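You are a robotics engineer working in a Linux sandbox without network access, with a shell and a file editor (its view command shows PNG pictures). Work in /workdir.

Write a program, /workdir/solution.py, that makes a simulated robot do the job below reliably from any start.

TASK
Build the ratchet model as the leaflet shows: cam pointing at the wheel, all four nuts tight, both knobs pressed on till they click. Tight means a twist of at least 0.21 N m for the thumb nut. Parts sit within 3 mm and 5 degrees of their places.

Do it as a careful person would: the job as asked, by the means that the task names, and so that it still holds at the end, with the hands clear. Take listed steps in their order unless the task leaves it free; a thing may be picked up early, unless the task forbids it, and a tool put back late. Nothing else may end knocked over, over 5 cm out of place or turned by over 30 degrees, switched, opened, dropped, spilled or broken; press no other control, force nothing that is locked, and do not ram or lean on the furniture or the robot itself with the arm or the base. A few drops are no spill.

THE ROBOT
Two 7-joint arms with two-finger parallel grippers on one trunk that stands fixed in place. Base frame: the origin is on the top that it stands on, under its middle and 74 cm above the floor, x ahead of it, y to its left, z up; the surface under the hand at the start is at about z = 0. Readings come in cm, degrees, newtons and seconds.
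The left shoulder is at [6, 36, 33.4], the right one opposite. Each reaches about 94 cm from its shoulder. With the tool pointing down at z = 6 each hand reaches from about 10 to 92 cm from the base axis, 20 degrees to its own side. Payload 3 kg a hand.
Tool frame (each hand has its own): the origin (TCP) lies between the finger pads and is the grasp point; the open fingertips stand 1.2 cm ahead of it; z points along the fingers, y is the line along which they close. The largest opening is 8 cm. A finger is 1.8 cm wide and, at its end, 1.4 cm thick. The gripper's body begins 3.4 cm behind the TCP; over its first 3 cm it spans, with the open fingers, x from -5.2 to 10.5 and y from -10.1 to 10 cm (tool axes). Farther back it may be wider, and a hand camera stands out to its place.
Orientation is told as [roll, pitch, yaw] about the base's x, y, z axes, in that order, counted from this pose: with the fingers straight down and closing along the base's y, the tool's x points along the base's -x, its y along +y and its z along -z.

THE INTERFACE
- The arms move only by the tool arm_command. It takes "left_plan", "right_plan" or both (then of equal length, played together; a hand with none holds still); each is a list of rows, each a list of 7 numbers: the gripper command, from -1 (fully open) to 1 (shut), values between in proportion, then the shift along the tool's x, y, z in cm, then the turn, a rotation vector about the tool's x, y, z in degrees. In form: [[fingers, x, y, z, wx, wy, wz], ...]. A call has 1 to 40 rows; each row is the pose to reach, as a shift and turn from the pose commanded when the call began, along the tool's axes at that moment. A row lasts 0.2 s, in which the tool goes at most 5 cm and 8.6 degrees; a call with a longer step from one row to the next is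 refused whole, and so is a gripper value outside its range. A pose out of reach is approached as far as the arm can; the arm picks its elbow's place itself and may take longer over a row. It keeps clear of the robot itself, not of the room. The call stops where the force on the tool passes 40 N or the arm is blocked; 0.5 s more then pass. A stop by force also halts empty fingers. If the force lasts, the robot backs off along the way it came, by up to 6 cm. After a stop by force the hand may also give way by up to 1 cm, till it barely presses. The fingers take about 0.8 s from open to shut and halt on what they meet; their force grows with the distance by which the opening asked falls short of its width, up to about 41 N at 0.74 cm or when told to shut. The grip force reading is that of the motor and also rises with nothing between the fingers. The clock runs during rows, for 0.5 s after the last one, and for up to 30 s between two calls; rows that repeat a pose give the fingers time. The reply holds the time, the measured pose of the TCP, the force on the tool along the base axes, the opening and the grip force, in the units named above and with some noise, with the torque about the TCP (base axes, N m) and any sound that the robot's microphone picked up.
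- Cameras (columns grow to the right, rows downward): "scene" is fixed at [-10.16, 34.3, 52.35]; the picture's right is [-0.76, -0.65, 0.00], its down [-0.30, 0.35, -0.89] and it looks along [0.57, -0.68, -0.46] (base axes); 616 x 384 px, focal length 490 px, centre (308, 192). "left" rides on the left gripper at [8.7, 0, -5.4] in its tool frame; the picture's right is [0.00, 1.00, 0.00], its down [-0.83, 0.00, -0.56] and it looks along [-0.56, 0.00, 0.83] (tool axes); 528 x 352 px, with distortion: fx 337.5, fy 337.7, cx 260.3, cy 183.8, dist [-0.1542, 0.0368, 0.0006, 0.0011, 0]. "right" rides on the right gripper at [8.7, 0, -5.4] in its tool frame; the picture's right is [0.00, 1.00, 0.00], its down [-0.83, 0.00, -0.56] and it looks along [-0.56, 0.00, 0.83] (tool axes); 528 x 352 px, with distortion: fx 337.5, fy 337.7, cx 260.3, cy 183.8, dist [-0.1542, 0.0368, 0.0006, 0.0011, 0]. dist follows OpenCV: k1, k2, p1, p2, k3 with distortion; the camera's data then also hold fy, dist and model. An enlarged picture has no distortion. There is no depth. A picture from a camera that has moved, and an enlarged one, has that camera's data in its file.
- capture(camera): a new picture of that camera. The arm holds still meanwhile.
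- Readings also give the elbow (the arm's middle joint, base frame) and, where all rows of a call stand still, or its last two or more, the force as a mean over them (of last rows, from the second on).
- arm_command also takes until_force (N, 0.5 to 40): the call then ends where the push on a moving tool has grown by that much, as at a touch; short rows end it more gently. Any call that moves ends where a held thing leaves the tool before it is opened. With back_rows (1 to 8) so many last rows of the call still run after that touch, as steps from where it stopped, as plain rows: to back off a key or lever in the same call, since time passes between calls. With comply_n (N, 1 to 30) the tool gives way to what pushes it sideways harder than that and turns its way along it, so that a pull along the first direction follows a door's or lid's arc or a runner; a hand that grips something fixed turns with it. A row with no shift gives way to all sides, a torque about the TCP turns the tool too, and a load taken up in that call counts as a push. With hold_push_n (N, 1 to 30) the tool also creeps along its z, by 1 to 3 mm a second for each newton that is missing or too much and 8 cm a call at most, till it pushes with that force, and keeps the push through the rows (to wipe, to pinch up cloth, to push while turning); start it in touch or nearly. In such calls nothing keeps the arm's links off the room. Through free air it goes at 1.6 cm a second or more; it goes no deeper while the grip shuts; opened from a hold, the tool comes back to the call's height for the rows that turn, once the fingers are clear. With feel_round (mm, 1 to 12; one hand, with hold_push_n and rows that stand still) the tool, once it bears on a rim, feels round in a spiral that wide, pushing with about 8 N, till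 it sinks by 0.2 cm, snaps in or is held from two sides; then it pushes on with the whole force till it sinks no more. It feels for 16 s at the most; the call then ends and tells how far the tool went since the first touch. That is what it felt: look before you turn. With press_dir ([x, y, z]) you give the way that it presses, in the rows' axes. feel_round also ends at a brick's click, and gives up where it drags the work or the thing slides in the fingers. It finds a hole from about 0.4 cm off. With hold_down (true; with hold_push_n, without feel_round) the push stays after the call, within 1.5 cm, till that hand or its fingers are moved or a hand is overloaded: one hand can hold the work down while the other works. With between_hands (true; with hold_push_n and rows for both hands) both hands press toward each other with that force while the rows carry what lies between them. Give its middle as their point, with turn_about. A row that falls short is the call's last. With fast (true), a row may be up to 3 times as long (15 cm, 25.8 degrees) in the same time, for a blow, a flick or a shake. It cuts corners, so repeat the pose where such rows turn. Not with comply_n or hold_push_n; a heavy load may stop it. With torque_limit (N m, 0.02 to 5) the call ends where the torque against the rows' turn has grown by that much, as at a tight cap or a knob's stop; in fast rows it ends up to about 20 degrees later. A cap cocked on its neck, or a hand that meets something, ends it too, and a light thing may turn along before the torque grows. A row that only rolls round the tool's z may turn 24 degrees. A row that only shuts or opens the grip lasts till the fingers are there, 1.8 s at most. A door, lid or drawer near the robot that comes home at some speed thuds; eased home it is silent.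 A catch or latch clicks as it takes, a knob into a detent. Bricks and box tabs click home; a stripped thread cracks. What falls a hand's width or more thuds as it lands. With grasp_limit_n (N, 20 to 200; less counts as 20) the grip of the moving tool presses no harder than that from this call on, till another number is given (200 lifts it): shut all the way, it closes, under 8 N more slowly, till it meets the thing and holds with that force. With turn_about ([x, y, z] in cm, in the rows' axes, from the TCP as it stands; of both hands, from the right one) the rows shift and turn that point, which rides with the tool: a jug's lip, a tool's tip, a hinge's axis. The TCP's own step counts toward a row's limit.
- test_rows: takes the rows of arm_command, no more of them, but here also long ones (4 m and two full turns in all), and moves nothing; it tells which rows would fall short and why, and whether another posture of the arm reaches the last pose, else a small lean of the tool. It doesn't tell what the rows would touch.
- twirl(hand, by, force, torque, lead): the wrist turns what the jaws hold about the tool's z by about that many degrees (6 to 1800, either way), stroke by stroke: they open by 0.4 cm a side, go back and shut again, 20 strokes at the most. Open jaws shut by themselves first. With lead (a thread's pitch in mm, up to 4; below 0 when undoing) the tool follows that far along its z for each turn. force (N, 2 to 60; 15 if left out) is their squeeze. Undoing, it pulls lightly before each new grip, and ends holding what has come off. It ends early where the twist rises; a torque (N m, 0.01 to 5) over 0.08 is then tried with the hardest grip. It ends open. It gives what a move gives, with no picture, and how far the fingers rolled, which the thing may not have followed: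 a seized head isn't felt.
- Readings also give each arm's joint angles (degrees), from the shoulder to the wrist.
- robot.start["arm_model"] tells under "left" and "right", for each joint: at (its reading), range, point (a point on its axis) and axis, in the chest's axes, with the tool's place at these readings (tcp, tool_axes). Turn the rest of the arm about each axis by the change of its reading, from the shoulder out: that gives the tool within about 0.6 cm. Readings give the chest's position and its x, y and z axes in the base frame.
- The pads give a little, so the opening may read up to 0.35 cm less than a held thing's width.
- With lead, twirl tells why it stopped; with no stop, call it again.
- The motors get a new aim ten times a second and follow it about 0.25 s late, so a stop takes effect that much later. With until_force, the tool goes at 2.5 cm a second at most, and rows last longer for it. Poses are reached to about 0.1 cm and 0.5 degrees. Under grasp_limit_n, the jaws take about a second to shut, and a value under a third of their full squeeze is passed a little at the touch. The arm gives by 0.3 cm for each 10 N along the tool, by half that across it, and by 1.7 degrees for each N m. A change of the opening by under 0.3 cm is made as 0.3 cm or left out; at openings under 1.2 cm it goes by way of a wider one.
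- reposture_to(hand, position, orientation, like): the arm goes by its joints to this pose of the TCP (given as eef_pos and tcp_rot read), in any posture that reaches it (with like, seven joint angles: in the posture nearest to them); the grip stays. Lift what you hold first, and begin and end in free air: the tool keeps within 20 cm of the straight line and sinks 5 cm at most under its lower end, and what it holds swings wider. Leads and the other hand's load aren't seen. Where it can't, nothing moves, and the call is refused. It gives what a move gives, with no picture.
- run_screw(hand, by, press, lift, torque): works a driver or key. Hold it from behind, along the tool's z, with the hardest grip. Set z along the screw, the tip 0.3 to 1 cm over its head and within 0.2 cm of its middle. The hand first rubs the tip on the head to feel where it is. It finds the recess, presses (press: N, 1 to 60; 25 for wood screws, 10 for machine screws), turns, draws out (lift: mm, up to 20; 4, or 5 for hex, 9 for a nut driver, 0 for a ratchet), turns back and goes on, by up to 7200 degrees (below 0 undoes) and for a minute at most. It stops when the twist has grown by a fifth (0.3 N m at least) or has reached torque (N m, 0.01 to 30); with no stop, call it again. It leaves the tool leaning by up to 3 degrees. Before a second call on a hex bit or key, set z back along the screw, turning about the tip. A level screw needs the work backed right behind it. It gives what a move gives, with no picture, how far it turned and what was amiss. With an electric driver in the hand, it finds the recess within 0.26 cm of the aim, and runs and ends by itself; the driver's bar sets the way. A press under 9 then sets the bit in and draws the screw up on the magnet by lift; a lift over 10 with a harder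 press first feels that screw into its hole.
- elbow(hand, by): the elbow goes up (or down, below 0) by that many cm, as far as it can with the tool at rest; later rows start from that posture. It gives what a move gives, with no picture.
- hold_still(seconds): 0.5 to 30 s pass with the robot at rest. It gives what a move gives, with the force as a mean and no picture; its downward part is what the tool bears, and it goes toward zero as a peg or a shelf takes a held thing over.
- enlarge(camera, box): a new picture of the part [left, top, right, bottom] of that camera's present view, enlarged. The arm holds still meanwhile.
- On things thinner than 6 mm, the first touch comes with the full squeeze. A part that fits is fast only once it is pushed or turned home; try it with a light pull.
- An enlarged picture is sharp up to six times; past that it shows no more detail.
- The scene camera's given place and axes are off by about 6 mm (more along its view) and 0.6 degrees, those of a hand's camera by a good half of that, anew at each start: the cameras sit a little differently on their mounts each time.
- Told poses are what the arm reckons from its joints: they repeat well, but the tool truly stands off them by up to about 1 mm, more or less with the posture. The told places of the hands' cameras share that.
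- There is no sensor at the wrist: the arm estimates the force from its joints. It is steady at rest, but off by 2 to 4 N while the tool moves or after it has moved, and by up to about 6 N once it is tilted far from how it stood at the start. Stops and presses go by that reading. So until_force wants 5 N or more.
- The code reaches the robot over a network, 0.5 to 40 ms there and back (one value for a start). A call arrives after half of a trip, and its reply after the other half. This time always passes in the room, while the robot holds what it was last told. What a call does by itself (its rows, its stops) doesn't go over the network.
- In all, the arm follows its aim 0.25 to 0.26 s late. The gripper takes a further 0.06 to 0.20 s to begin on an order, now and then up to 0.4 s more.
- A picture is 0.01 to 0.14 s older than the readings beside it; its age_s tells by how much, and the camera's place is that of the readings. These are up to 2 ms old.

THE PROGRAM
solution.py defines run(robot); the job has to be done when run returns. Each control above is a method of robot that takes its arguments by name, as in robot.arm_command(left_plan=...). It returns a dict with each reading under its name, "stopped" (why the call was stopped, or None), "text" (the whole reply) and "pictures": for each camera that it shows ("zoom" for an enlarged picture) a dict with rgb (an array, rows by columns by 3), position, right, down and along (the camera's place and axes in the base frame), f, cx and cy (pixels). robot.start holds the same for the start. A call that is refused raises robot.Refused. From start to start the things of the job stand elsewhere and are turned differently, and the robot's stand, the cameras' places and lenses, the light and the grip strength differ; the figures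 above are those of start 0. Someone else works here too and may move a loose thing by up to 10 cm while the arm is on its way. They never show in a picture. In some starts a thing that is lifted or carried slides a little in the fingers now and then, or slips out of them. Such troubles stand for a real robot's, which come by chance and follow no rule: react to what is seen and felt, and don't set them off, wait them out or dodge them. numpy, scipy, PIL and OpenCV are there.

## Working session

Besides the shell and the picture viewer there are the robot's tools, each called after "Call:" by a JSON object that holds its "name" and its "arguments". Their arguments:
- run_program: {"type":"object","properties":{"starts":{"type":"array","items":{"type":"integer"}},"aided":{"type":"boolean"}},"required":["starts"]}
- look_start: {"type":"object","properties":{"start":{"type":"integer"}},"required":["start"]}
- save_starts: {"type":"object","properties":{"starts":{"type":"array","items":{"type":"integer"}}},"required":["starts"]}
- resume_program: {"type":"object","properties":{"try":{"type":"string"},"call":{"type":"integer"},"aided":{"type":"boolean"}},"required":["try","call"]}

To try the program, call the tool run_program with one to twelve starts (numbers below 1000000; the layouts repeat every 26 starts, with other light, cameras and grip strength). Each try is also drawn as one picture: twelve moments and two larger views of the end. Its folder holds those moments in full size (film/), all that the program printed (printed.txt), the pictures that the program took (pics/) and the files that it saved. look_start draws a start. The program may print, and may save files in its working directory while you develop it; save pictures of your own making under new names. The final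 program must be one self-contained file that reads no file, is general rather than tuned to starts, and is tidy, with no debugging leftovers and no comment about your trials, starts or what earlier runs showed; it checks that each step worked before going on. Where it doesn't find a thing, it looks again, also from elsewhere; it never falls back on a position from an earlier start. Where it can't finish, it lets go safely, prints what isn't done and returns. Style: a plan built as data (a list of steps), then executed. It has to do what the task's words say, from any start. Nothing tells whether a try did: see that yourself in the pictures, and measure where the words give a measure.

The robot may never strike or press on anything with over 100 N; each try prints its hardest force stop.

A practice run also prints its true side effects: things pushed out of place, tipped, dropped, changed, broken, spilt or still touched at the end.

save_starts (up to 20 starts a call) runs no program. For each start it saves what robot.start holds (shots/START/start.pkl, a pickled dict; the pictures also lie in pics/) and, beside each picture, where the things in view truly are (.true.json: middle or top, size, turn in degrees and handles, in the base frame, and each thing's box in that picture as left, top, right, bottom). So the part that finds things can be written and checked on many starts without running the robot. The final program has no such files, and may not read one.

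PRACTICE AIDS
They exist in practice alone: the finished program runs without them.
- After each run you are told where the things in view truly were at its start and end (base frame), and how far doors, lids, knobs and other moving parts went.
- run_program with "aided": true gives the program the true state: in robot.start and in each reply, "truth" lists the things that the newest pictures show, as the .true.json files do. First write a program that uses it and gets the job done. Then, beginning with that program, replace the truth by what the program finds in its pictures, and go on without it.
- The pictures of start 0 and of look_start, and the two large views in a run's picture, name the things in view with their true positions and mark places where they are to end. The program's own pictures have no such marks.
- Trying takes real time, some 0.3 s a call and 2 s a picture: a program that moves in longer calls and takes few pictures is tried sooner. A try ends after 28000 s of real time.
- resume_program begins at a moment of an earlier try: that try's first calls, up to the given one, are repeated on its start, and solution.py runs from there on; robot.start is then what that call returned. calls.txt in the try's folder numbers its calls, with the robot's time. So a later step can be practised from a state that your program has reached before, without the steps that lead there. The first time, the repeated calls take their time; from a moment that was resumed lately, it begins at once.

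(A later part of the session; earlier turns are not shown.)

```bash
cd /workdir; cat src/9_job.py
```

```text
# ---------------------------------------------------------------- the work

IN_HAND = (0.15, 0.02, 0.05, 0, 0, 2)    # with y along the closing line and z up
SLID_IN_HAND = (0.3, 0.02, 0.3, 0.5, 4, 1.5)
ON_SEAT = (0.05, 0.05, 0.5, 0, 0, 10)
HAUL_LIFT = 0.8    # the base slides evenly only while the corner that is drawn is eased off the table
THREAD_LEAD = 0.125 / 360    # cm for each degree
OVERTURN = 360    # how far a nut is turned past the end of its thread before it is tried
TEST_ROLL, TIGHT_TWIST = 60, 0.1    # degrees; N m that the arm still reads on average once the fingers have slid
TRIES = 12


@dataclass
class Place:
    """Where a part belongs on the base."""
    kind: Kind
    seat: np.ndarray    # its pose when it is home
    entry: float        # height of the top of what it goes onto
    rest: float = 0.0   # how high over its seat it stays until it is screwed or pressed home
    beside: tuple = ()  # the places of the parts that can swing and must lie right before it goes on


class Builder:
    """Carries out the steps of the plan."""

    def __init__(self, robot):
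        self.room = Room()
        self.scene = Scene(self.room)
        self.arms = [Arm(robot, side, self.room) for side in ("right", "left")]
        self.arms[0].other, self.arms[1].other = self.arms[::-1]
        for arm in self.arms:
            arm.camera = Camera(arm)
        self.arm = self.arms[0]    # the one at work
        self.origin = None         # where its load was taken up
        self.target = np.eye(4)    # the pose that it last set out for
        self.strayed = set()       # the kinds of which a part has been missed at its place

    @property
    def base(self):
        return self.scene.things(BASE)[0]

    def seated(self, place):
        """The part that has been put in a place, if any."""
        return next((thing for thing in self.scene.things(place.kind)
                     if thing.seat is not None and apart(thing.seat, place.seat) < 1), None)

    # ------------------------------------------------------------ looking

    def clear_up(self):
        """Take both hands from wherever they start to their resting places, high over the table."""
        balls = np.vstack([arm.chain.balls(arm.joints) for arm in self.arms])
        radii = np.tile(BALLS[:, 3], 2) + 2
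        near_walls = [(np.array([0.0, 1.0]), -52.0), (np.array([-1.0, 0.0]), -72.0)]
        self.room.walls = [(normal, min(offset, (balls[:, :2] @ normal - radii).min())) for normal, offset in near_walls]
        for arm in self.arms[::-1]:
            if arm.tool[2, 3] < TALLEST + 6:
                arm.move(raised(arm.tool, TALLEST + 6 - arm.tool[2, 3]), until_force=15)
            arm.travel(arm.rest)
        self.room.walls = near_walls

    def survey(self):
        """Find the wall, the fixed things and the parts, and measure the right hand's camera on the base."""
        scene, camera = self.scene, self.arm.camera
        if not scene.stations:
            self.clear_up()
        self.room.things, scene.sightings = [], []
        for eye, target in (((34, -36, 52), (36, -46, 0)), ((38, -32, 56), (38, -54, 0)), ((30, -26, 50), (32, -40, 0))):
            views = scene.look_from(camera, eye, target)
            if wall := side_wall(*table_masks(views)[:2]):
                break
        else:
            raise Trouble("the table's edge was not found")
        self.room.walls[0], scene.stations = wall, [views]
        scene.scan(camera, views)
        for x, y, target_x, target_y in STATIONS:
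            with suppress(Trouble):
                scene.stations.append(scene.look_from(camera, (x, wall[1] + y, 48), (target_x, wall[1] + target_y, 0)))
                scene.scan(camera, scene.stations[-1])
        scene.chart()
        scene.search(camera, self.arm.tool[:3, 3], [BASE])
        if not scene.things(BASE):
            raise Trouble("the base was not found")
        scene.calibrate(camera)
        scene.chart()
        if scene.missing():
            scene.search(camera, self.arm.tool[:3, 3])
            scene.chart()

    def use(self, arm):
        """Make an arm the working one."""
        self.room.update([arm.load])
        arm.other.travel(arm.other.rest, tolerance=4)
        self.arm = arm
        if not arm.camera.calibrated:
            self.scene.look_from(arm.camera, (34, -8, 50), (34, -12, 0))
            self.scene.calibrate(arm.camera)

    def close_up(self, thing, margin):
        return self.arm.camera.close(carry(thing.frame, thing.kind.middle), min(thing.kind.reach + margin, 6))

    def measure_base(self, views):
        base, others, slack = self.base, self.scene.others(self.base), (0.5, 0.5, 0.08, 0.1, 0.1, 2)
        match = refine(BASE, base.frame, views, others, slack)
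        if match.support < 0.8:
            match = max(match, locate(BASE, base.frame, views, others, 1.0, slack), key=lambda match: match.support)
        if DEBUG: DEBUG('base', views, BASE, base.frame, [match])
        if match.support < 0.6:
            raise Astray(base)
        self.scene.move_base(match.frame)

    def measure_seated(self, thing, overhead=False):
        """See how a part sits on the base; returns how far it is from its seat."""
        overhead |= apart(self.arm.tool, thing.frame) > 14
        if overhead:
            self.scene.look_over(self.arm.camera, carry(thing.frame, thing.kind.middle), height=26)
        self.measure_base([self.arm.camera.wide()])
        views = [self.close_up(thing, 1.0)] + [self.arm.camera.wide() for _ in range(thing.kind is COVER)]
        others = self.scene.others(thing)
        match = max(refine(thing.kind, thing.frame, views, others, ON_SEAT),
                    locate(thing.kind, thing.frame, views, others, 0.5, ON_SEAT), key=lambda match: match.support)
        match = turned_right(match, views, others)
        if DEBUG: DEBUG('placed', views, thing.kind, thing.frame, [match])
        error = unscrew(inverse(thing.frame) @ match.frame)
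        if match.support > (0.68 if thing.proud > 0.6 else 0.45) and match.shown > 0.04 and length(error[:2]) < 0.3:
            return error
        if overhead:
            raise Astray(thing, "is not in its place")
        return self.measure_seated(thing, overhead=True)

    def check_hold(self):
        """See how the load sits in the fingers."""
        arm, thing = self.arm, self.arm.load
        views, axes = [self.close_up(thing, 0.8)], levelled(arm.tool @ upright(0, 0, 0, 90))[:3, :3] @ turn("z", 90)
        match = locate(thing.kind, thing.frame, views, (), 0.3, IN_HAND, (1, 0, 0, 0, 0, 0), axes)
        if match.support < 0.7:
            slid = locate(thing.kind, thing.frame, views, (), 1.0, SLID_IN_HAND, (1, 0, 1, 0, 1, 0), axes)
            match = slid if slid.support > match.support + 0.3 else match
        if DEBUG: DEBUG('hold', views, thing.kind, thing.frame, [match])
        if match.support > 0.7:
            arm.grip, thing.frame = inverse(arm.tool) @ match.frame, match.frame

    # ------------------------------------------------------------ taking and putting down

    def come_over(self, arm, approach):
        self.use(arm)
        self.target = approach.tool
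        arm.travel(approach.hover)
        if not arm.load:
            arm.set_fingers(approach.opening)
        arm.settle()

    def come_to(self, thing, grips, opening, lift):
        """Bring a hand over a part on the base, for the first of some poses in its frame that is in reach."""
        planner = Planner(self.room, thing)
        for grip, arm in itertools.product(grips, self.arms):
            tools = [frame @ grip for frame in turned_round(thing.kind, thing.frame)]
            for approach in planner.approaches(arm, tools, [opening], [(0, lift), (0, lift - 1)]):
                grip = inverse(thing.frame) @ approach.tool
                self.come_over(arm, approach)
                self.measure_base([arm.camera.wide()])
                return arm, approach, thing.frame @ grip
        raise Trouble(f"the {thing.kind.name} is out of reach")

    def descend(self, approach, tool):
        """Go down from over a pose to it, with empty fingers; tells whether the way was free."""
        arm = self.arm
        arm.move(pose(0.75 * approach.lift) @ tool)
        for force in (8, 9):
            if not arm.move(tool, until_force=force)["stopped"] or arm.tool[2, 3] < tool[2, 3] + 0.2:
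                return True
        if DEBUG: print('   blocked', (arm.tool - tool)[:3, 3], arm.force, 'lowest %.2f' % lowest_of_hand(arm.tool))
        arm.failed.append(approach.tool)
        return False

    def take(self, way):
        arm, thing, approach, kind = way.arm, way.thing, way.take, way.thing.kind
        grip, others = inverse(thing.frame) @ approach.tool, self.scene.others(thing)

        def note(match):
            thing.frame = match.frame if kind.closing or thing.toppled else pose(match.frame[:3, 3], thing.frame[:3, :3])

        self.come_over(arm, approach)
        views = [self.close_up(thing, 1.2)] + [arm.camera.wide() for _ in range(kind is COVER)]
        match = locate(kind, thing.frame, views, others)
        if match.support < 0.75 and thing.frame[2, 3] < 0.3 and not thing.toppled:
            rival = recognise(kind, views, carry(thing.frame, kind.middle), 2, others)
            match = rival if rival and rival.support > match.support + 0.1 else match
        match = turned_right(match, views, others)
        if DEBUG: DEBUG('hover', views, kind, thing.frame, [match])
        if match.support > 0.35:
            note(match)
        elif match.shown > 0.3:
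            raise Astray(thing)
        change = unscrew(inverse(approach.tool) @ thing.frame @ grip)
        if length(change[:3]) > 1.2 or length(change[3:]) > 12:
            raise Trouble(f"the {kind.name} stands otherwise than was thought")
        if not self.descend(approach, thing.frame @ grip):
            raise Astray(thing)
        if way.rough and lowest_of_hand(arm.tool) < 0.3:
            arm.shift((0, 0, 0.03 - lowest_of_hand(arm.tool)), step=0.1, until_force=6)
        if not way.rough:
            views.append(self.close_up(thing, 0.6))
            near = locate(kind, thing.frame, views[-1:], others, 0.3)
            if DEBUG: DEBUG('grasp', views, kind, thing.frame, [near])
            if near.support < 0.3:
                far = locate(kind, thing.frame, views[-1:], others, 1.5)
                if far.support > 0.6 and apart(far.frame, thing.frame) > 0.5:
                    raise Astray(thing)
            start = near.frame if near.support > 0.4 else thing.frame
            match = refine(kind, start, views, others, (0.2, 0.2, 0.1, 0, 0, 2), (0.2, 0.1))
            if match.support > 0.3:
                note(match)
            arm.move(thing.frame @ grip)
        arm.set_fingers(0)
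        if DEBUG: print('   width', arm.width, arm.settle()[arm.side + '_finger_force'])
        if arm.width < 0.7 or not (way.rough or -0.8 < arm.width - kind.width < 0.25):
            raise Astray(thing, "is not between the fingers")
        pinched = thing.centre if way.rough else thing.frame[:3, 3]
        thing.frame = pose(arm.tool[:3, 1] * ((arm.tool[:3, 3] - pinched) @ arm.tool[:3, 1])) @ thing.frame
        arm.load, arm.grip = thing, inverse(arm.tool) @ thing.frame
        self.origin = Approach(arm.tool, arm.joints, approach.hover, approach.lift, approach.opening, 0)
        if arm.shift(approach.lift)["stopped"]:
            raise Trouble(f"the {kind.name} caught on something")

    def set_down(self, approach):
        """Put the load on the table."""
        arm, thing = self.arm, self.arm.load
        self.come_over(arm, approach)
        arm.move(pose(0.15 * approach.lift) @ approach.tool, until_force=10)
        arm.move(raised(approach.tool, 0.6), until_force=10)
        arm.move(raised(approach.tool, -min(0.3, lowest_of_hand(approach.tool) - 0.05)), step=0.3, until_force=7)
        arm.load, thing.frame = None, upright(*thing.frame[:2, 3], 0, yaw_of(thing.frame))
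        arm.set_fingers(min(arm.width + 0.8, max(approach.opening, arm.width + 0.5)))
        arm.move(pose(approach.lift) @ approach.tool)
        self.room.update()
        return thing

    def relay(self, way):
        """Move a thing to a free spot on the table."""
        self.take(way)
        thing = self.set_down(way.put)
        if way.rough:
            self.arm.set_fingers(OPEN)
            self.scene.find_again(self.arm.camera, thing)

    def slide_out(self, thing, arm, approach, shift):
        """Draw a thing out of a corner with one fingertip."""
        self.come_over(arm, approach)
        with suppress(Refusal):
            arm.move(raised(approach.tool, 0.6), until_force=10)
            arm.move(raised(pose(shift) @ approach.tool, 0.6), until_force=10)
            arm.shift((0, 0, -1.1), step=0.15, until_force=6)
        if DEBUG: print('   touch', (arm.tool - pose(shift) @ approach.tool)[:3, 3], arm.force, arm.joints)
        arm.shift((0, 0, -0.2))
        arm.shift(-shift, step=0.4, hold_push_n=8)
        if DEBUG: print('   drawn', (arm.tool - approach.tool)[:3, 3], arm.force, arm.joints)
        arm.rise_to(approach.height)
        self.scene.fallen.add(thing.kind)
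        self.scene.find_again(arm.camera, thing)

    def way_to_free(self, thing):
        """A way to take a loose neighbour of a thing to a distance."""
        neighbours = [other for other in self.scene.others(thing) if other.seat is None and other.kind is not BASE
                      and not other.toppled and apart(other.frame, thing.frame) < 11 + other.kind.extent]
        reserved = length(MAP[..., :2] - thing.centre[:2]) < 14
        return first(way for other in sorted(neighbours, key=lambda other: apart(other.frame, thing.frame))
                     for way in Planner(self.room, other).relays(self.arms, None, LEANS, reserved))

    def fetch(self, place):
        """Take up a part in a hold that will put it in a place, and return that way; a fallen part is seen to first."""
        kind, leans = place.kind, (0,) if place.kind is NUT else LEANS
        for _ in range(10):
            goal = self.base.frame @ place.seat
            if not self.scene.loose(kind):
                self.scene.find(self.arm.camera, kind, goal[:3, 3])
            loose = sorted(self.scene.loose(kind), key=lambda thing: (not thing.toppled, apart(thing.frame, goal)))
            if not loose:
                raise Trouble(f"no {kind.name} was found")
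            planners = [Planner(self.room, thing) for thing in [thing for thing in loose if thing.frame[2, 3] > 0.3] or loose]
            if loose[0].toppled:
                way = first(Planner(self.room, loose[0]).rightings(self.arms))
            elif way := first(way for planner in planners for way in planner.ways(
                    self.arms, planner.thing.frame, [goal], leans, self.base.centre[:2])):
                self.take(way)
                return way
            else:
                way = first(way for planner in planners for way in planner.relays(self.arms, goal, leans))
< truncated lines 290-313 >
... way = first(Planner(self.room, thing).relays(self.arms, None, LEANS, haul.swept))
                if not way:
                    raise Trouble(f"the {thing.kind.name} cannot be moved out of the base's way")
                self.relay(way)
        return count > 0

    def draw_base(self, haul):
        arm, base = haul.arm, self.base
        grip = inverse(base.frame) @ haul.take.tool
        self.come_over(arm, haul.take)
        self.measure_base([arm.camera.wide()])
        if not self.descend(haul.take, base.frame @ grip):
            raise Astray(base, "is in the hand's way")
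        arm.set_fingers(0)
        if not 0.5 < arm.width < 1.4:
            raise Astray(base, "is not between the fingers")
        start, pieces = arm.tool, int(length(haul.shift) / 4) + 1
        arm.shift((0, 0, HAUL_LIFT), step=0.2)
        for _ in range(pieces):
            if arm.shift(haul.shift / pieces, step=0.15)["stopped"] or arm.width < 0.5:
                arm.failed.append(haul.take.tool)
                break
            if DEBUG: print('   drawn', arm.force, arm.width, (arm.tool - start)[:3, 3].round(1))
        else:
            arm.shift((0, 0, -HAUL_LIFT), step=0.2)
        arm.set_fingers(POST_OPENING)
        place = arm.tool[:3, 3] * (1, 1, 0)
        arm.rise_to(haul.take.height)
        distance = round(length(place[:2] - start[:2, 3]))
        spin = yaw_of(drawn_along(base.frame, haul.post, haul.shift / length(haul.shift), distance)[-1])
        guesses = [upright(*place, spin + error) @ pose(-haul.post * (1, 1, 0)) for error in (0, 10, -10, 20, -20)]
        self.scene.move_base(guesses[0])
        self.room.update()
        self.scene.find_base(self.scene.look_over(arm.camera, base.frame[:3, 3]), guesses)
        if DEBUG: print('   base turned', wrapped(yaw_of(base.frame) - spin).round(), 'more than thought')

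    def bring(self, place, approach):
        """Carry the load to just above what it goes onto; returns the seat that it is lined up with."""
        arm, thing = self.arm, self.arm.load
        seat = inverse(self.base.frame) @ approach.tool @ arm.grip
        seat = place.seat if thing.kind.closing else pose(place.seat[:3, 3], turn("z", yaw_of(seat)))

        def go_to(height, **guards):
            return arm.move(raised(self.base.frame @ seat, height - seat[2, 3]) @ inverse(arm.grip), **guards)

        self.come_over(arm, approach)
        self.check_hold()
        views = [arm.camera.wide()]
        self.measure_base(views)
        arm.failed.append(approach.tool)
        go_to(min(thing.frame[2, 3], CARRY_HEIGHT - 1.5))
        go_to(place.entry + 0.7, until_force=10)
        self.check_hold()
        self.measure_base(views + [arm.camera.wide()])
        go_to(place.entry + 0.3, step=0.3)
        return seat

    def lower(self, place, seat):
        """Let the load down its post, feeling for the way in if it comes to stand on the rim."""
        arm, thing = self.arm, self.arm.load
        goal = raised(self.base.frame @ seat, place.rest)
        on_rim = max(place.entry - goal[2, 3] - 1.0, (place.entry - goal[2, 3]) / 2)
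        for force in (7, 10, 10, 12):
            arm.move(raised(goal, -0.25) @ inverse(arm.grip), step=0.3, until_force=force)
            height = thing.frame[2, 3] - goal[2, 3]
            if DEBUG: print('   down %.2f' % height, arm.force)
            if height < 0.15:
                break
            if force == 10 and height > on_rim:
                arm.play(np.zeros((3, 6)), hold_push_n=8, feel_round=3, press_dir=(-arm.tool[2, :3]).tolist())
                if thing.frame[2, 3] < goal[2, 3] + height - 0.15:
                    goal = pose((*thing.frame[:2, 3], goal[2, 3]), goal[:3, :3])
        if height > on_rim:
            raise Trouble(f"the {thing.kind.name} does not go onto its post")
        thing.proud = height

    def put(self, place):
        """Fetch a part, put it on its post, and see that it sits well; if it does not, it counts as loose again."""
        thing = self.seated(place)
        if not thing:
            for neighbour in place.beside:
                self.put(neighbour)
            way = self.fetch(place)
            arm, thing = way.arm, way.thing
            seat = self.bring(place, way.put)
            thing.proud, clicks = np.inf, arm.clicks
            with suppress(Slipped):
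                self.lower(place, seat)
            arm.load, thing.seat, thing.clicked = None, raised(seat, place.rest), arm.clicks > clicks
            self.scene.move_base(self.base.frame)
            arm.set_fingers(release_opening(thing.kind))
            arm.rise_to(way.put.height)
            arm.set_fingers(OPEN)
        try:
            error = self.measure_seated(thing)
        except Astray as trouble:
            trouble.thing.seat = None
            self.strayed.add(trouble.thing.kind)
            raise
        if DEBUG: print('   placed', error[[0, 1, 2, 5]].round(2))
        thing.proud = min(thing.proud, error[2])
        if thing.proud > 0.4 or (thing.kind.closing and abs(error[5]) > 3.5):
            thing.frame, thing.seat = thing.frame @ screw(error), None
            raise Trouble(f"the {thing.kind.name} does not sit well")

    def mean_twist(self):
        """The twist against the hand as it rolls on in small steps."""
        readings = []
        for _ in range(TEST_ROLL // 3):
            self.arm.roll(3)
            readings.append(self.arm.twist)
        if DEBUG: print('   twists %.3f' % np.mean(readings), np.round(readings, 2))
        return np.mean(readings)

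    def tighten(self, place):
        """Screw a nut down stroke by stroke, until it holds against the hardest grip and the fingers slide round it."""
        nut = self.seated(place)
        planner = Planner(self.room, nut)
        options = [(option, arm) for arm in self.arms if (option := planner.sweep(arm))]
        if not options:
            raise Trouble("there is no room to turn the nut")
        (_, approach, stroke), arm = min(options, key=lambda pair: pair[0][0] + 25 * self.arms.index(pair[1]))
        grip = inverse(nut.frame) @ approach.tool
        self.come_over(arm, approach)
        self.measure_base([arm.camera.wide()])
        if not self.descend(approach, nut.frame @ grip):
            raise Astray(self.base, "is in the hand's way")
        idle, twists = self.mean_twist(), []
        arm.roll(-TEST_ROLL)
        to_go = (nut.seat[2, 3] - place.seat[2, 3]) / THREAD_LEAD
        while to_go > -1800:
            arm.move(nut.frame @ grip, step=0.3)
            start = arm.joints[6]
            arm.set_fingers(0)
            if abs(arm.width - NUT.width) > 0.4:
                raise Astray(self.base, "has no nut between the fingers")
            if to_go < -OVERTURN:
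                twists.append(self.mean_twist() - idle)
                if np.mean(twists) > TIGHT_TWIST / np.sqrt(len(twists)):
                    break
            roll = min(stroke - (arm.joints[6] - start), max(to_go + OVERTURN + 20, 180 if to_go < -OVERTURN else 0))
            arm.roll(roll, 0.1 + np.clip(to_go, 0, roll) * THREAD_LEAD, torque_limit=0.8)
            to_go -= max(arm.joints[6] - start, 20)
            nut.seat = pose(place.seat[:3, 3] + (0, 0, max(to_go, 0) * THREAD_LEAD), nut.seat[:3, :3])
            self.scene.move_base(self.base.frame)
            if DEBUG: print('   stroke %.0f/%.0f togo %.0f z %.2f' % (arm.joints[6] - start, stroke, to_go, arm.tool[2, 3]), arm.force, arm.twist)
            arm.set_fingers(approach.opening)
            arm.roll(start - arm.joints[6], -0.1)
        else:
            raise Trouble("the nut does not come tight")
        arm.set_fingers(approach.opening)
        arm.rise_to(approach.height)
        arm.set_fingers(OPEN)
        error = self.measure_seated(nut)
        if DEBUG: print('   nut home', error[[0, 1, 2]].round(2))
        if error[2] > 0.15:
            nut.seat = raised(nut.seat, error[2])
            raise Trouble("the nut is not down on the cover")

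    def press(self, place):
        """Press a knob down its shaft with shut fingers until it clicks."""
        knob = self.seated(place)
        grips = [raised(grip_for(knob.kind, 0, lean), knob.kind.height - knob.kind.tips) for lean in LEANS[:5]]
        arm, approach, touch = self.come_to(knob, grips, 0, 3.0)
        arm.move(raised(touch, 0.5), until_force=10)
        for force in (28, 33):
            clicks = arm.clicks
            arm.move(raised(touch, -1.8), step=0.08, until_force=force)
            knob.clicked |= arm.clicks > clicks
            if DEBUG: print('   pressed', knob.clicked, arm.force, (arm.tool - touch)[:3, 3].round(2), 'lean %.0f' % (180 - tilt_of(touch)))
            arm.move(raised(touch, 0.5))
            if knob.clicked:
                break
        arm.move(pose(approach.lift) @ touch)
        if not knob.clicked:
            raise Trouble(f"the {knob.kind.name} did not click")
        knob.seat = pose(place.seat[:3, 3], knob.seat[:3, :3])

    def aim(self, cam_place, knob_place):
        """See that the cam still points at the wheel; if not, turn it back by its knob."""
        cam, knob = self.seated(cam_place), self.seated(knob_place)
        for _ in range(7):
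            self.room.update()
            error = self.measure_seated(cam, overhead=True)[5]
            if DEBUG: print('   cam off by %.1f' % error)
            if abs(error) < 2:
                return
            grips = [grip_for(knob.kind, 0, lean) for lean in LEANS[:5]]
            arm, approach, hold = self.come_to(knob, grips, knob.kind.width + 0.8, 4.0)
            if not self.descend(approach, hold):
                raise Astray(self.base, "is in the hand's way")
            arm.set_fingers(0)
            arm.move(nudged(arm.tool, (0, 0, 0, 0, 0, -np.clip(error, -50, 50)), knob.frame))
            arm.set_fingers(approach.opening)
            arm.shift(approach.lift)
            arm.set_fingers(OPEN)
        raise Trouble("the cam does not point at the wheel")

    def withdraw(self):
        self.back_off()
        self.room.update()
        for arm in (self.arm, self.arm.other):
            arm.travel(arm.rest)

    # ------------------------------------------------------------ when something goes wrong

    def back_off(self):
        """Let go of what is not carried, rise from the work, and put any load back where it came from."""
        arm = self.arm
        if not arm.load and arm.fingers == 1 and arm.width > 0.3:
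            arm.set_fingers(arm.width + 0.7)
        with suppress(Trouble):
            height = arm.load.frame[2, 3] if arm.load else arm.tool[2, 3] - 2
            if height < CARRY_HEIGHT:
                arm.shift((0, 0, CARRY_HEIGHT - height))
        return [self.set_down(self.origin)] if arm.load else []

    def recover(self, trouble):
        """Back off and bring what is known of the table up to date."""
        if isinstance(trouble, Refusal):
            self.arm.failed.append(self.target)
        doubted, scene = self.back_off(), self.scene
        if not self.arm.camera.calibrated:
            self.use(self.arms[0])
        if not self.arm.camera.calibrated:
            return
        thing = getattr(trouble, "thing", None)
        self.arm.set_fingers(OPEN)
        if thing and thing.kind is not BASE and thing.seat is None:
            doubted.append(thing)
            if thing.kind.falls and (isinstance(trouble, Slipped) or thing.kind in self.strayed):
                scene.fallen.add(thing.kind)
            self.strayed.add(thing.kind)
        else:
            scene.find_base(scene.look_over(self.arm.camera, self.base.frame[:3, 3]))
        for thing in set(doubted):
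            scene.find_again(self.arm.camera, thing)

    def attempt(self, step):
        """Carry out a step, with several tries; returns the last trouble if it could not be done."""
        trouble = None
        for arm in self.arms:
            arm.failed = []
        for _ in range(TRIES):
            try:
                if trouble:
                    self.recover(trouble)
                step.action(self, *step.arguments)
                return None
            except (Trouble, ValueError, IndexError, cv2.error) as error:
                print(f"{step.words}: {error}")
                trouble = error
        return trouble


# ---------------------------------------------------------------- the plan

@dataclass
class Step:
    words: str
    action: object
    arguments: tuple = ()


def putting(place, where):
    return Step(f"put the {place.kind.name} {where}", Builder.put, (place,))


STATIONS = [(32, 42, 34, 40), (34, 70, 36, 70), (22, 55, 14, 55), (26, 18, 18, 14), (52, 15, 56, 11)]
STUD_TOP = FACE + 5.7
PAWLS = (Place(GREEN_PAWL, upright(*PAWL_PINS[0], FACE), FACE + 2.2), Place(RED_PAWL, upright(*PAWL_PINS[1], FACE), FACE + 2.2))
CAM_PLACE = Place(CAM, upright(*CAM_PIN, FACE), FACE + 2.2, beside=PAWLS)
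NUTS = [Place(NUT, upright(*stud, 5.88), STUD_TOP, rest=0.74) for stud in STUDS]
KNOBS = [Place(YELLOW_KNOB, upright(*CAM_PIN, 6.1), FACE + 5.8, rest=0.18),
         Place(PURPLE_KNOB, upright(*MAIN_POST, 6.1), FACE + 6.0, rest=0.18)]
PLAN = [
    Step("find the parts", Builder.survey),
    Step("make room for the works", Builder.make_room, (ROOM_FOR_WORKS,)),
    putting(Place(BUSH, upright(*MAIN_POST, FACE), FACE + 2.8), "on the main post"),
    putting(Place(WHEEL, upright(*MAIN_POST, FACE + 1.0), FACE + 2.8), "on the bush"),
    *(putting(place, "on its pin") for place in PAWLS),
    putting(CAM_PLACE, "between the pawls, pointing at the wheel"),
    putting(Place(BLOCK, upright(1.8, 5.2, FACE), FACE + 1.6, beside=PAWLS[:1]), "beside the green pawl"),
    putting(Place(BLOCK, upright(1.8, -5.2, FACE, 180), FACE + 1.6, beside=PAWLS[1:]), "beside the red pawl"),
    Step("make room for the spacers", Builder.make_room, (ROOM_FOR_SPACERS,)),
    *(putting(Place(SPACER, upright(*stud, FACE), STUD_TOP), f"on stud {n}") for n, stud in enumerate(STUDS, 1)),
    putting(Place(COVER, upright(0, 0, FACE + 3.8), FACE + 6.0, beside=(*PAWLS, CAM_PLACE)), "on the spacers"),
    Step("make room for the nuts", Builder.make_room, (ROOM_FOR_NUTS,)),
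    *(step for n, place in enumerate(NUTS, 1)
      for step in (putting(place, f"on stud {n}"), Step(f"tighten nut {n}", Builder.tighten, (place,)))),
    *(step for place in KNOBS
      for step in (putting(place, "on its shaft"), Step(f"press the {place.kind.name} on", Builder.press, (place,)))),
    Step("see that the cam points at the wheel", Builder.aim, (CAM_PLACE, KNOBS[0])),
    Step("take the hands clear", Builder.withdraw),
]


def run(robot):
    builder = Builder(robot)
    for number, step in enumerate(PLAN):
        if builder.attempt(step):
            builder.attempt(PLAN[-1])
            print("Not done: " + "; ".join(step.words for step in PLAN[number:]) + ".")
            return
    print("The ratchet model is built.")
```

```bash
cd /workdir; sed -n 286,318p src/9_job.py; cat src/4_arm.py
```

```text
                self.take(way)
                return way
            else:
                way = first(way for planner in planners for way in planner.relays(self.arms, goal, leans))
                if not way and not any(planners[0].stops(self.arms, goal, leans)) and self.make_room(([place.seat[:2, 3]], 26.0)):
                    continue
            if way := way or self.way_to_free(loose[0]):
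                self.relay(way)
            elif slide := first(Planner(self.room, loose[0]).slides(self.arms)):
                self.slide_out(loose[0], *slide)
            else:
                break
        raise Astray(loose[0], "cannot be brought to its place")

    # ------------------------------------------------------------ building

    def make_room(self, need):
        """Draw the base away from the robot's body until some places on it can be worked on; tells whether it was moved."""
        for count in range(8):
            if not crowding(self.room, self.arms, [self.base.frame], need)[0]:
                break
            haul = first(hauls(self.room, self.arms, self.base, need))
            if not haul:
                break
            if not haul.blockers:
                self.draw_base(haul)
            for thing in haul.blockers:
                way = first(Planner(self.room, thing).relays(self.arms, None, LEANS, haul.swept))
                if not way:
                    raise Trouble(f"the {thing.kind.name} cannot be moved out of the base's way")
                self.relay(way)
        return count > 0



# ---------------------------------------------------------------- the arms

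SHOULDERS = {"right": (6, -36), "left": (6, 36)}
LINKS = [(0, 33.3, 0), (0, 0, -90), (0, 31.6, 90), (8.25, 0, 90), (-8.25, 38.4, -90), (0, 0, 90), (8.8, 0, 90)]
JOINT_LOW = np.array([-164.0, -99.0, -164.0, -172.5, -164.0, 1.0, -164.0])
JOINT_HIGH = np.array([164.0, 99.0, 164.0, -6.0, 164.0, 211.0, 164.0])
JOINT_WEIGHT = np.array([1.0, 1.0, 0.8, 0.8, 0.5, 0.5, 0.25])
HAND = 8
LINK_BALLS = {    # balls that cover each link, in its own frame
    0: [(0, 0, 3, 7.5), (-7, 3, 3, 7.5), (-7, -3, 3, 7.5), (0, 0, 10, 6.2), (-6, 0, 8, 7)],
    1: balls_along((0, 0, -17), (0, -3, -6), 6.0, 3),
    2: balls_along((0, 0, -7), (0, 0, 7), 6.2, 3) + balls_along((0, -7, 4), (0, -19, 0), 6.0, 3),
    3: balls_along((0, 0, -10), (4, 3, -4), 5.8, 3),
    4: balls_along((0, 0, -6.5), (0, 0, 6.5), 5.9, 3) + balls_along((-4, 4, 3), (-8.25, 10, 0), 5.8, 2),
    5: balls_along((0, 0, -24), (0, 3, -19), 5.8, 2) + balls_along((0, 7, -15), (0, 9, -5), 3.6, 4)
    + balls_along((0, 8, 0), (0, 0, 0), 5.2, 3),
    6: balls_along((8.8, 3.5, 0), (8.8, -1, 0), 5.0, 2),
    7: [(0, 0, 7, 4.7), (4.5, 4.5, 8.3, 3)],
    HAND: balls_along((0, -7.5, -6.6), (0, 7.5, -6.6), 3.5, 6) + balls_along((0, -4.8, -0.5), (0, 4.8, -0.5), 1.8, 3)
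    + [(8.7, 0, -6.2, 2.5), (5, 0, -8.5, 2), (-3.8, 0, -6.4, 2.2)]}
GUARD_BALLS = {    # the robot refuses a posture in which those of the wrist and hand meet those of the shoulder
    0: balls_along((0.6, 0.6, 6.3), (0.5, 0.6, 12.4), 8.5, 4),
    1: balls_along((0.7, -1.7, -21.1), (-1.6, -2.4, -5.9), 6.0, 5),
    2: balls_along((-0.6, -8.8, -10.8), (-0.1, -8.7, 10.4), 10.3, 5) + balls_along((0.6, -6.5, 2.3), (0.2, -18.8, -0.7), 6.0, 4),
    5: balls_along((-0.5, 8, 0.6), (2.3, 0, -0.6), 6.3, 3) + [(0, 8.3, -6, 3.0)],
    6: balls_along((5.9, 6.3, 0), (10.4, 1, 0), 1.6, 3) + balls_along((0, 0, 1), (7.5, 0, 0.4), 3.9, 3),
    7: balls_along((0, 0, 7), (8, 3.5, 2.6), 0.6, 3),
    HAND: balls_along((0.2, -7.9, -5.3), (0.2, 7.9, -5.3), 3.7, 7) + balls_along((0.2, -7.4, -8.3), (0.2, 7.4, -8.3), 4.2, 6)
    + [(8.1, 0, -7.1, 3.9), (7.9, 0, -8, 3.9), (-3.3, 0.7, -5.3, 3.3), (-3, 0.6, -6.4, 3.3)]
    + balls_along((0, 0.5, 0.2), (0, 1.4, -2.5), 2.8, 3) + balls_along((0, -0.5, 0.2), (0, -1.4, -2.5), 2.8, 3)}
(BALL_LINK, BALLS), (GUARD_LINK, GUARDS) = (
    (np.repeat(list(table), list(map(len, table.values()))), np.vstack(list(table.values())))
    for table in (LINK_BALLS, GUARD_BALLS))
OPEN = 8.0
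FINGERTIP = 1.2
TRAVEL_GAP = 2.5


def link_step(index, angle):
    offset, rise, twist = LINKS[index]
    ca, sa = round(np.cos(np.radians(twist))), round(np.sin(np.radians(twist)))
    c, s = np.cos(np.radians(angle)), np.sin(np.radians(angle))
    step = np.zeros(np.shape(angle) + (4, 4))
    step[..., 0, 0], step[..., 0, 1], step[..., 0, 3], step[..., 3, 3] = c, -s, offset, 1
    step[..., 1, 0], step[..., 1, 1], step[..., 1, 2], step[..., 1, 3] = s * ca, c * ca, -sa, -sa * rise
    step[..., 2, 0], step[..., 2, 1], step[..., 2, 2], step[..., 2, 3] = s * sa, c * sa, ca, ca * rise
    return step


def guards_at(opening):
    """The guard's balls, with those of the fingers set to an opening."""
    guards = GUARDS.copy()
    guards[-6:, 1] += np.sign(guards[-6:, 1]) * opening / 2
    return guards


def hand_prisms(opening):
    """The fingers, the gripper's body and what is mounted on it, in the tool frame."""
    fingers = [brick(0.9, thick / 2, low, high, y=side * (opening + thick) / 2) for side in (1, -1)
               for thick, low, high in ((1.5, -0.6, FINGERTIP), (2.1, -2.0, -0.6), (2.7, -3.4, -2.0))]
    return fingers + [brick(2.2, 10.2, -10, -3.4), brick(1.3, 1.6, -8.1, -4.7, x=-3.9),
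                      brick(1.8, 1.8, -8.0, -4.6, x=8.7)]


def lowest_of_hand(tool):
    return lowest(tool, np.vstack([prism.corners() for prism in hand_prisms(OPEN)]))


@cache
def hand_points(opening):
    """Points all over the faces of the hand that can look down at the work."""
    points = []
    for prism in hand_prisms(opening):
        ends = zip((*prism.outline[2], prism.low), (*prism.outline[0], prism.high))
        xs, ys, zs = (np.linspace(a, b, int((b - a) / 0.7) + 2) for a, b in ends)
        points += itertools.product(xs, ys, zs[-1:])
        points += itertools.product(xs[[0, -1]], ys, zs[:-1])
    return np.array(points)


class Chain:
    """The kinematics of one arm.  Joint angles are counted as the links' table counts them."""

    def __init__(self, side):
        right = side == "right"
        self.signs = np.array([1, 1, 1, -1, 1, -1, 1] if right else [-1, 1, -1, -1, -1, -1, -1], float)
        self.zeros = np.array([0, 0, 0, 0, 0, 180, 45 if right else -45], float)
        self.foot = pose((*SHOULDERS[side], 0.1))
        self.flange = upright(0, 0, 20.7, 135 if right else -135)

    def frames(self, joints):
        frames = [np.broadcast_to(self.foot, joints.shape[:-1] + (4, 4))]
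        for index in range(7):
            frames.append(frames[-1] @ link_step(index, joints[..., index]))
        return np.stack(frames + [frames[-1] @ self.flange], -3)

    def tool(self, joints):
        return self.frames(joints)[..., HAND, :, :]

    def balls(self, joints, links=BALL_LINK, balls=BALLS):
        frames = np.take(self.frames(joints), links, -3)
        return (frames[..., :3, :3] @ balls[:, :3, None])[..., 0] + frames[..., :3, 3]

    def guard_gap(self, joints, opening):
        """How far each posture is from one that the robot refuses because the arm would meet its own shoulder."""
        centres, outer = self.balls(joints, GUARD_LINK, guards_at(opening)), GUARD_LINK > 2
        return ball_gaps(centres[..., outer, :], GUARDS[outer, 3], centres[..., ~outer, :], GUARDS[~outer, 3])

    def postures(self, tool):
        """All postures that reach a pose, sampled along the last joint."""
        q7 = np.arange(-162, 163, 3.0)
        wrist = inverse(self.foot) @ tool @ inverse(self.flange) @ inverse(link_step(6, q7))
        sx, sy, sz = (inverse(wrist) @ [0, 0, LINKS[0][1], 1])[:, :3].T
        jog, upper, fore = LINKS[3][0], LINKS[2][1], LINKS[4][1]
        a, b = np.hypot(jog, upper), np.hypot(jog, fore)
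        with np.errstate(invalid="ignore"):
            q4 = (np.arccos((a * a + b * b - sx * sx - sy * sy - sz * sz) / (2 * a * b))
                  - np.pi - np.arctan(jog / upper) - np.arctan(jog / fore))
            across = jog - jog * np.cos(q4) - upper * np.sin(q4)
            spread = np.arccos((jog * np.sin(q4) - upper * np.cos(q4) - fore) / np.hypot(sx, sy))
        found = []
        for bend, flip in itertools.product((1, -1), repeat=2):
            q6 = np.arctan2(sx, sy) + bend * spread
            q5 = np.arctan2(sz / across, (np.cos(q6) * sx - np.sin(q6) * sy) / across)
            middle = np.degrees([q4, q5, q6])
            middle[2] = (middle[2] + 70) % 360 - 70
            forearm = link_step(3, middle[0]) @ link_step(4, middle[1]) @ link_step(5, middle[2])
            axes = flip * wrist[:, :3, :3] @ forearm[:, :3, :3].transpose(0, 2, 1)
            shoulder = np.degrees([np.arctan2(axes[:, 1, 2], axes[:, 0, 2]),
                                   flip * np.arccos(np.clip(flip * axes[:, 2, 2], -1, 1)),
                                   np.arctan2(axes[:, 2, 1], -axes[:, 2, 0])])
            found.append(np.vstack([shoulder, middle, q7]).T)
        found = np.vstack(found)
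        return found[joint_margin(found) >= 0]

    def follow(self, joints, shift):
        """From each of some postures: those on the way when the tool is shifted straight, and whether it gets there."""
        start, count, path = self.tool(joints), int(length(shift).max()) + 1, [joints]
        for share in np.minimum(np.arange(1, count + 2) / count, 1):
            frames = self.frames(path[-1])
            now, axes = frames[:, HAND], frames[:, 1:HAND, :3, 2]
            rates = np.concatenate([np.cross(axes, now[:, None, :3, 3] - frames[:, 1:HAND, :3, 3]), axes], -1)
            twist = Rotation.from_matrix(start[:, :3, :3] @ np.swapaxes(now[:, :3, :3], 1, 2)).as_rotvec()
            error = np.c_[start[:, :3, 3] + share * np.asarray(shift) - now[:, :3, 3], twist]
            change = rates @ np.linalg.solve(np.swapaxes(rates, 1, 2) @ rates + 1e-6 * np.eye(6), error[..., None])
            path.append(path[-1] + np.degrees(change[..., 0]))
        path = np.array(path)
        steps = np.abs(np.diff(path, axis=0)).max(-1)
        return path, (steps.max(0) < 8) & (steps[-1] < 1) & (joint_margin(path).min(0) > 1.5)


def joint_margin(joints):
    return np.minimum(joints - JOINT_LOW, JOINT_HIGH - joints).min(-1)


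def ball_gaps(centres, radii, others, other_radii):
    """The least gap between two sets of balls, for each posture."""
    squares = ((centres ** 2).sum(-1)[..., None] + (others ** 2).sum(-1)[..., None, :]
               - 2 * centres @ np.swapaxes(others, -1, -2))
    return (np.sqrt(np.maximum(squares, 0)) - radii[:, None] - other_radii).min((-1, -2), initial=99)


class Arm:
    """One arm: where it stands, where it may go, and its moves."""

    def __init__(self, robot, side, room):
        self.robot, self.side, self.room, self.chain = robot, side, room, Chain(side)
        self.rest = np.array([0, -45, 0, -95, 0, 60, 45.0] if side == "right" else [75, -25, 0, -110, 0, 85, 0.0])
        self.other = None
        self.load, self.grip = None, None    # the thing in the fingers and its pose in the tool frame
        self.fingers = -1.0
        self.failed = []    # tool poses at which something went wrong
        self.clicks = 0     # how many it has heard
        self.read(robot.start)

    def read(self, reply):
        def reading(name):
            return np.array(reply[f"{self.side}_{name}"], float)
        self.tool = pose(reading("eef_pos"), turn("xyz", reading("tcp_rot")) @ FINGERS_DOWN)
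        self.joints = reading("joint angles") * self.chain.signs + self.chain.zeros
        self.width, self.force, self.twist = float(reading("grip_width")), reading("ft_force"), reading("torque")[2]
        if self.load:
            self.load.frame = self.tool @ self.grip
        return reply

    def gap(self, joints, working=False, other=None, laden=True):
        """The least room round the arm in each posture.  At work, the hand may come near the table."""
        if joints.ndim > 2 or not 0 < len(joints) <= 300:
            gaps = in_pieces(lambda some: self.gap(some, working, other, laden), joints.reshape(-1, 7), 300)
            return gaps.reshape(joints.shape[:-1])
        links, balls = BALL_LINK, BALLS
        if self.load and laden and not working:
            extra = np.array([(*carry(self.grip, (*xy, prism.low + 0.5)), 1.0) for prism in self.load.kind.prisms
                              for xy in prism.outline[::len(prism.outline) // 4]])
            links, balls = np.r_[links, [HAND] * len(extra)], np.vstack([balls, extra])
        centres, radii = self.chain.balls(joints, links, balls), balls[:, 3]
        height_on_link = np.where(links == 2, -balls[:, 1], 0)
        moving = (links > 2) | (height_on_link > 10)
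        exposed = moving & ((links < HAND) | (not working))
        other = self.other.joints if other is None else other
        guards, outer = self.chain.balls(joints, GUARD_LINK, GUARDS), GUARD_LINK > 2
        other_balls, other_guards = self.other.chain.balls(other), self.other.chain.balls(other, GUARD_LINK, GUARDS)

        def between(these, those):
            return ball_gaps(centres[..., these, :], radii[these], centres[..., those, :], radii[those])
        return np.min([
            (self.room.to_table(centres[..., exposed, :]) - radii[exposed]).min(-1),
            (self.room.to_walls(centres[..., exposed, :]) - radii[exposed]).min(-1),
            ball_gaps(centres[..., exposed, :], radii[exposed], MAST[:, :3], MAST[:, 3]),
            ball_gaps(centres[..., moving, :], radii[moving], other_balls, BALLS[:, 3]) - (1.0 if working else 4.6),
            ball_gaps(guards[..., outer, :], GUARDS[outer, 3], other_guards, GUARDS[:, 3]) - 0.5,
            self.chain.guard_gap(joints, 3.0 if working else OPEN),
            between(links == HAND, links < 3) + 1.5,
            between(links == HAND, (links > 2) & (links < 6)) + 1.5], axis=0)

    def awkwardness(self, joints, gaps):
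        """Low for postures that are plain, roomy, away from the joints' ends and near the present one."""
        return (0.05 * np.abs(joints - self.joints) @ JOINT_WEIGHT + 0.1 * np.abs(joints[..., 2])
                + 0.05 * np.abs(joints[..., 4]) + 2 * np.maximum(10 - joint_margin(joints), 0)
                + np.maximum(joints[..., 3] + 45, 0) + 8 * np.maximum(4 - gaps, 0)
                + 0.5 * np.maximum(np.abs(joints[..., 4]) - 130, 0) * (joints[..., 3] < -160))

    def roomy(self, joints):
        """Which of some postures leave room to work."""
        fits = in_pieces(lambda some: self.chain.guard_gap(some, 3.0), joints, 300) > 0.3
        fits[fits] = self.gap(joints[fits], working=True, other=self.other.rest) > 0.3
        return fits

    def rises(self, joints, lift):
        """From each of some postures at work: the posture after a lift into free air, and how awkward that is (inf: no way)."""
        lift = np.broadcast_to(lift, (len(joints), 3))
        path, possible = self.chain.follow(joints, lift)
        hovers, costs = path[-1], np.full(len(joints), np.inf)
        possible[possible] = self.gap(hovers[possible], other=self.other.rest, laden=False) > 0.3
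        if possible.any():
            gaps = self.gap(np.vstack([path[:-2:2], path[-1:]])[:, possible], working=True, other=self.other.rest).min(0)
            swing = np.abs(hovers - joints).max(1) / length(lift)
            costs[possible] = np.where(gaps > 0.25, self.awkwardness(joints[possible], gaps) + swing[possible], np.inf)
        return hovers, costs

    def route(self, goal, room=TRAVEL_GAP):
        """A free path of straight legs in joint space: direct, or by two trees grown towards each other."""
        ends = np.array([self.joints, goal])
        end_gaps = self.gap(ends) - 0.3

        def span(a, b):
            return length((a - b) * JOINT_WEIGHT)

        def free(a, b):
            steps = np.linspace(a, b, int(span(a, b) / 2) + 2)
            needed = np.minimum(room, (end_gaps + 0.05 * span(steps[:, None], ends)).min(1))
            return (self.gap(steps) >= needed).all()

        def sprouts(root):
            """The first paths of a tree: those on which the tool is drawn straight out of a corner."""
            yield [root]
            shifts = np.array(list(itertools.product((-16, 0, 16), (-8, 0, 8), (1, 12))))
            for steps in self.chain.follow(np.tile(root, (len(shifts), 1)), shifts)[0][4::4].swapaxes(0, 1):
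                path = [root]
                for step in steps:
                    if joint_margin(step) < 2 or not free(path[-1], step):
                        break
                    path = path + [step]
                    yield path

        def straightened(path):
            legs = [0]
            while legs[-1] < len(path) - 1:
                legs.append(next((k for k in range(len(path) - 1, legs[-1] + 1, -1) if free(path[legs[-1]], path[k])), legs[-1] + 1))
            return [path[k] for k in legs[1:]]

        def detours():
            trees = [list(sprouts(end)) for end in ends]    # each tree is the list of its paths from the root
            for attempt in range(600):
                tree, other = trees[attempt % 2], trees[1 - attempt % 2]
                share = self.room.random.random()
                aim = share * ends[0] + (1 - share) * ends[1] + self.room.random.normal(0, 20 + attempt / 5, 7)
                aim = np.clip(aim, JOINT_LOW + 5, JOINT_HIGH - 5)
                near = min(tree, key=lambda path: span(path[-1], aim))
                aim = near[-1] + (aim - near[-1]) * min(1, self.room.random.uniform(10, 60) / span(aim, near[-1]))
                if free(near[-1], aim):
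                    tree.append(near + [aim])
                    facing = min(other, key=lambda path: span(path[-1], aim))
                    if free(aim, facing[-1]):
                        yield straightened((tree[-1] + facing[::-1])[::-1 if attempt % 2 else 1])

        if free(*ends):
            return [goal]
        if paths := list(itertools.islice(detours(), 4)):
            return min(paths, key=lambda path: sum(map(span, [self.joints] + path, path)) + 10 * len(path))
        if room > 1:
            return self.route(goal, room * 0.55)
        raise Refusal("no free path")

    def swing(self, start, end):
        """Follow a leg, in pieces that the arm accepts and on which the tool stays near a straight line."""
        tools = self.chain.tool(np.linspace(start, end, 9))
        places = tools[:, :3, 3]
        if (length(places - np.linspace(places[0], places[-1], 9)).max() < 12
                and places[:, 2].min() > places[[0, -1], 2].min() - 3):
            angles = Rotation.from_matrix(tools[-1, :3, :3] @ FINGERS_DOWN).as_euler("xyz", degrees=True)
            try:
                reply = self.call("reposture_to", hand=self.side, position=places[-1].tolist(), orientation=angles.tolist(),
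                                  like=((end - self.chain.zeros) * self.chain.signs).tolist())
            except Refusal:
                if np.abs(end - start).max() < 10:
                    raise
            else:
                if reply["stopped"]:
                    raise Trouble(f"the {self.side} arm was stopped on its way")
                return
        self.swing(start, (start + end) / 2)
        self.swing((start + end) / 2, end)

    def travel(self, goal, tolerance=1):
        """Go through free air to a posture."""
        if np.abs(goal - self.joints).max() > tolerance:
            for start, end in itertools.pairwise([self.joints] + self.route(goal)):
                self.swing(start, end)

    def go(self, tools):
        """Go through free air to whichever of some tool poses suits the arm best."""
        joints = np.vstack([self.chain.postures(tool) for tool in tools])
        gaps = self.gap(joints)
        joints, gaps = joints[gaps > TRAVEL_GAP], gaps[gaps > TRAVEL_GAP]
        trouble = Trouble("out of reach")
        for best in np.argsort(self.awkwardness(joints, gaps))[:60:20]:
            try:
                self.travel(joints[best])
                return self.settle()
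            except Trouble as refusal:
                trouble = refusal
        raise trouble

    def call(self, control, **arguments):
        try:
            reply = self.other.read(self.read(getattr(self.robot, control)(**arguments)))
        except self.robot.Refused as refusal:
            raise Refusal(f"{control} was refused: {refusal}") from refusal
        self.clicks += any(word in reply["text"].partition("heard")[2] for word in ("snap", "click"))
        if self.load and (self.width < 0.3 or "left the tool" in reply["text"]):
            thing, self.load = self.load, None
            raise Slipped(thing)
        return reply

    def play(self, steps, **guards):
        """Send rows of shifts and turns in the tool's axes, with the fingers as they are."""
        reply = self.call("arm_command", **{f"{self.side}_plan": [[self.fingers, *map(float, step)] for step in steps]}, **guards)
        if "out of reach" in reply["text"]:
            raise Refusal(f"the {self.side} hand fell short")
        return reply

    def move(self, goal, step=2.5, **guards):
        """Take the tool straight to a pose, at so many cm a row."""
        way = unscrew(inverse(self.tool) @ goal)
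        count = int(np.clip(max(length(way[:3]) / step, length(way[3:]) / 7) + 1, 1, 39))
        return self.play([way * min(row / count, 1) for row in range(1, count + 2)], **guards)

    def shift(self, by, **options):
        return self.move(pose(by) @ self.tool, **options)

    def rise_to(self, height):
        return self.shift((0, 0, height - self.tool[2, 3]))

    def roll(self, degrees, advance=0.0, **guards):
        """Turn the tool about its own axis, and shift it along that axis."""
        count = int(abs(degrees) / 23) + 1
        return self.play(np.linspace(0, (0, 0, advance, 0, 0, degrees), count + 1)[1:], **guards)

    def spin(self, degrees):
        """Turn the last joint alone."""
        joints = self.joints + np.eye(7)[6] * degrees
        self.swing(self.joints, joints)

    def set_fingers(self, opening):
        self.fingers = float(1 - 2 * np.clip(opening / OPEN, 0, 1))
        return self.play(np.zeros((2, 6)))

    def settle(self):
        return self.call("hold_still", seconds=0.5)
```

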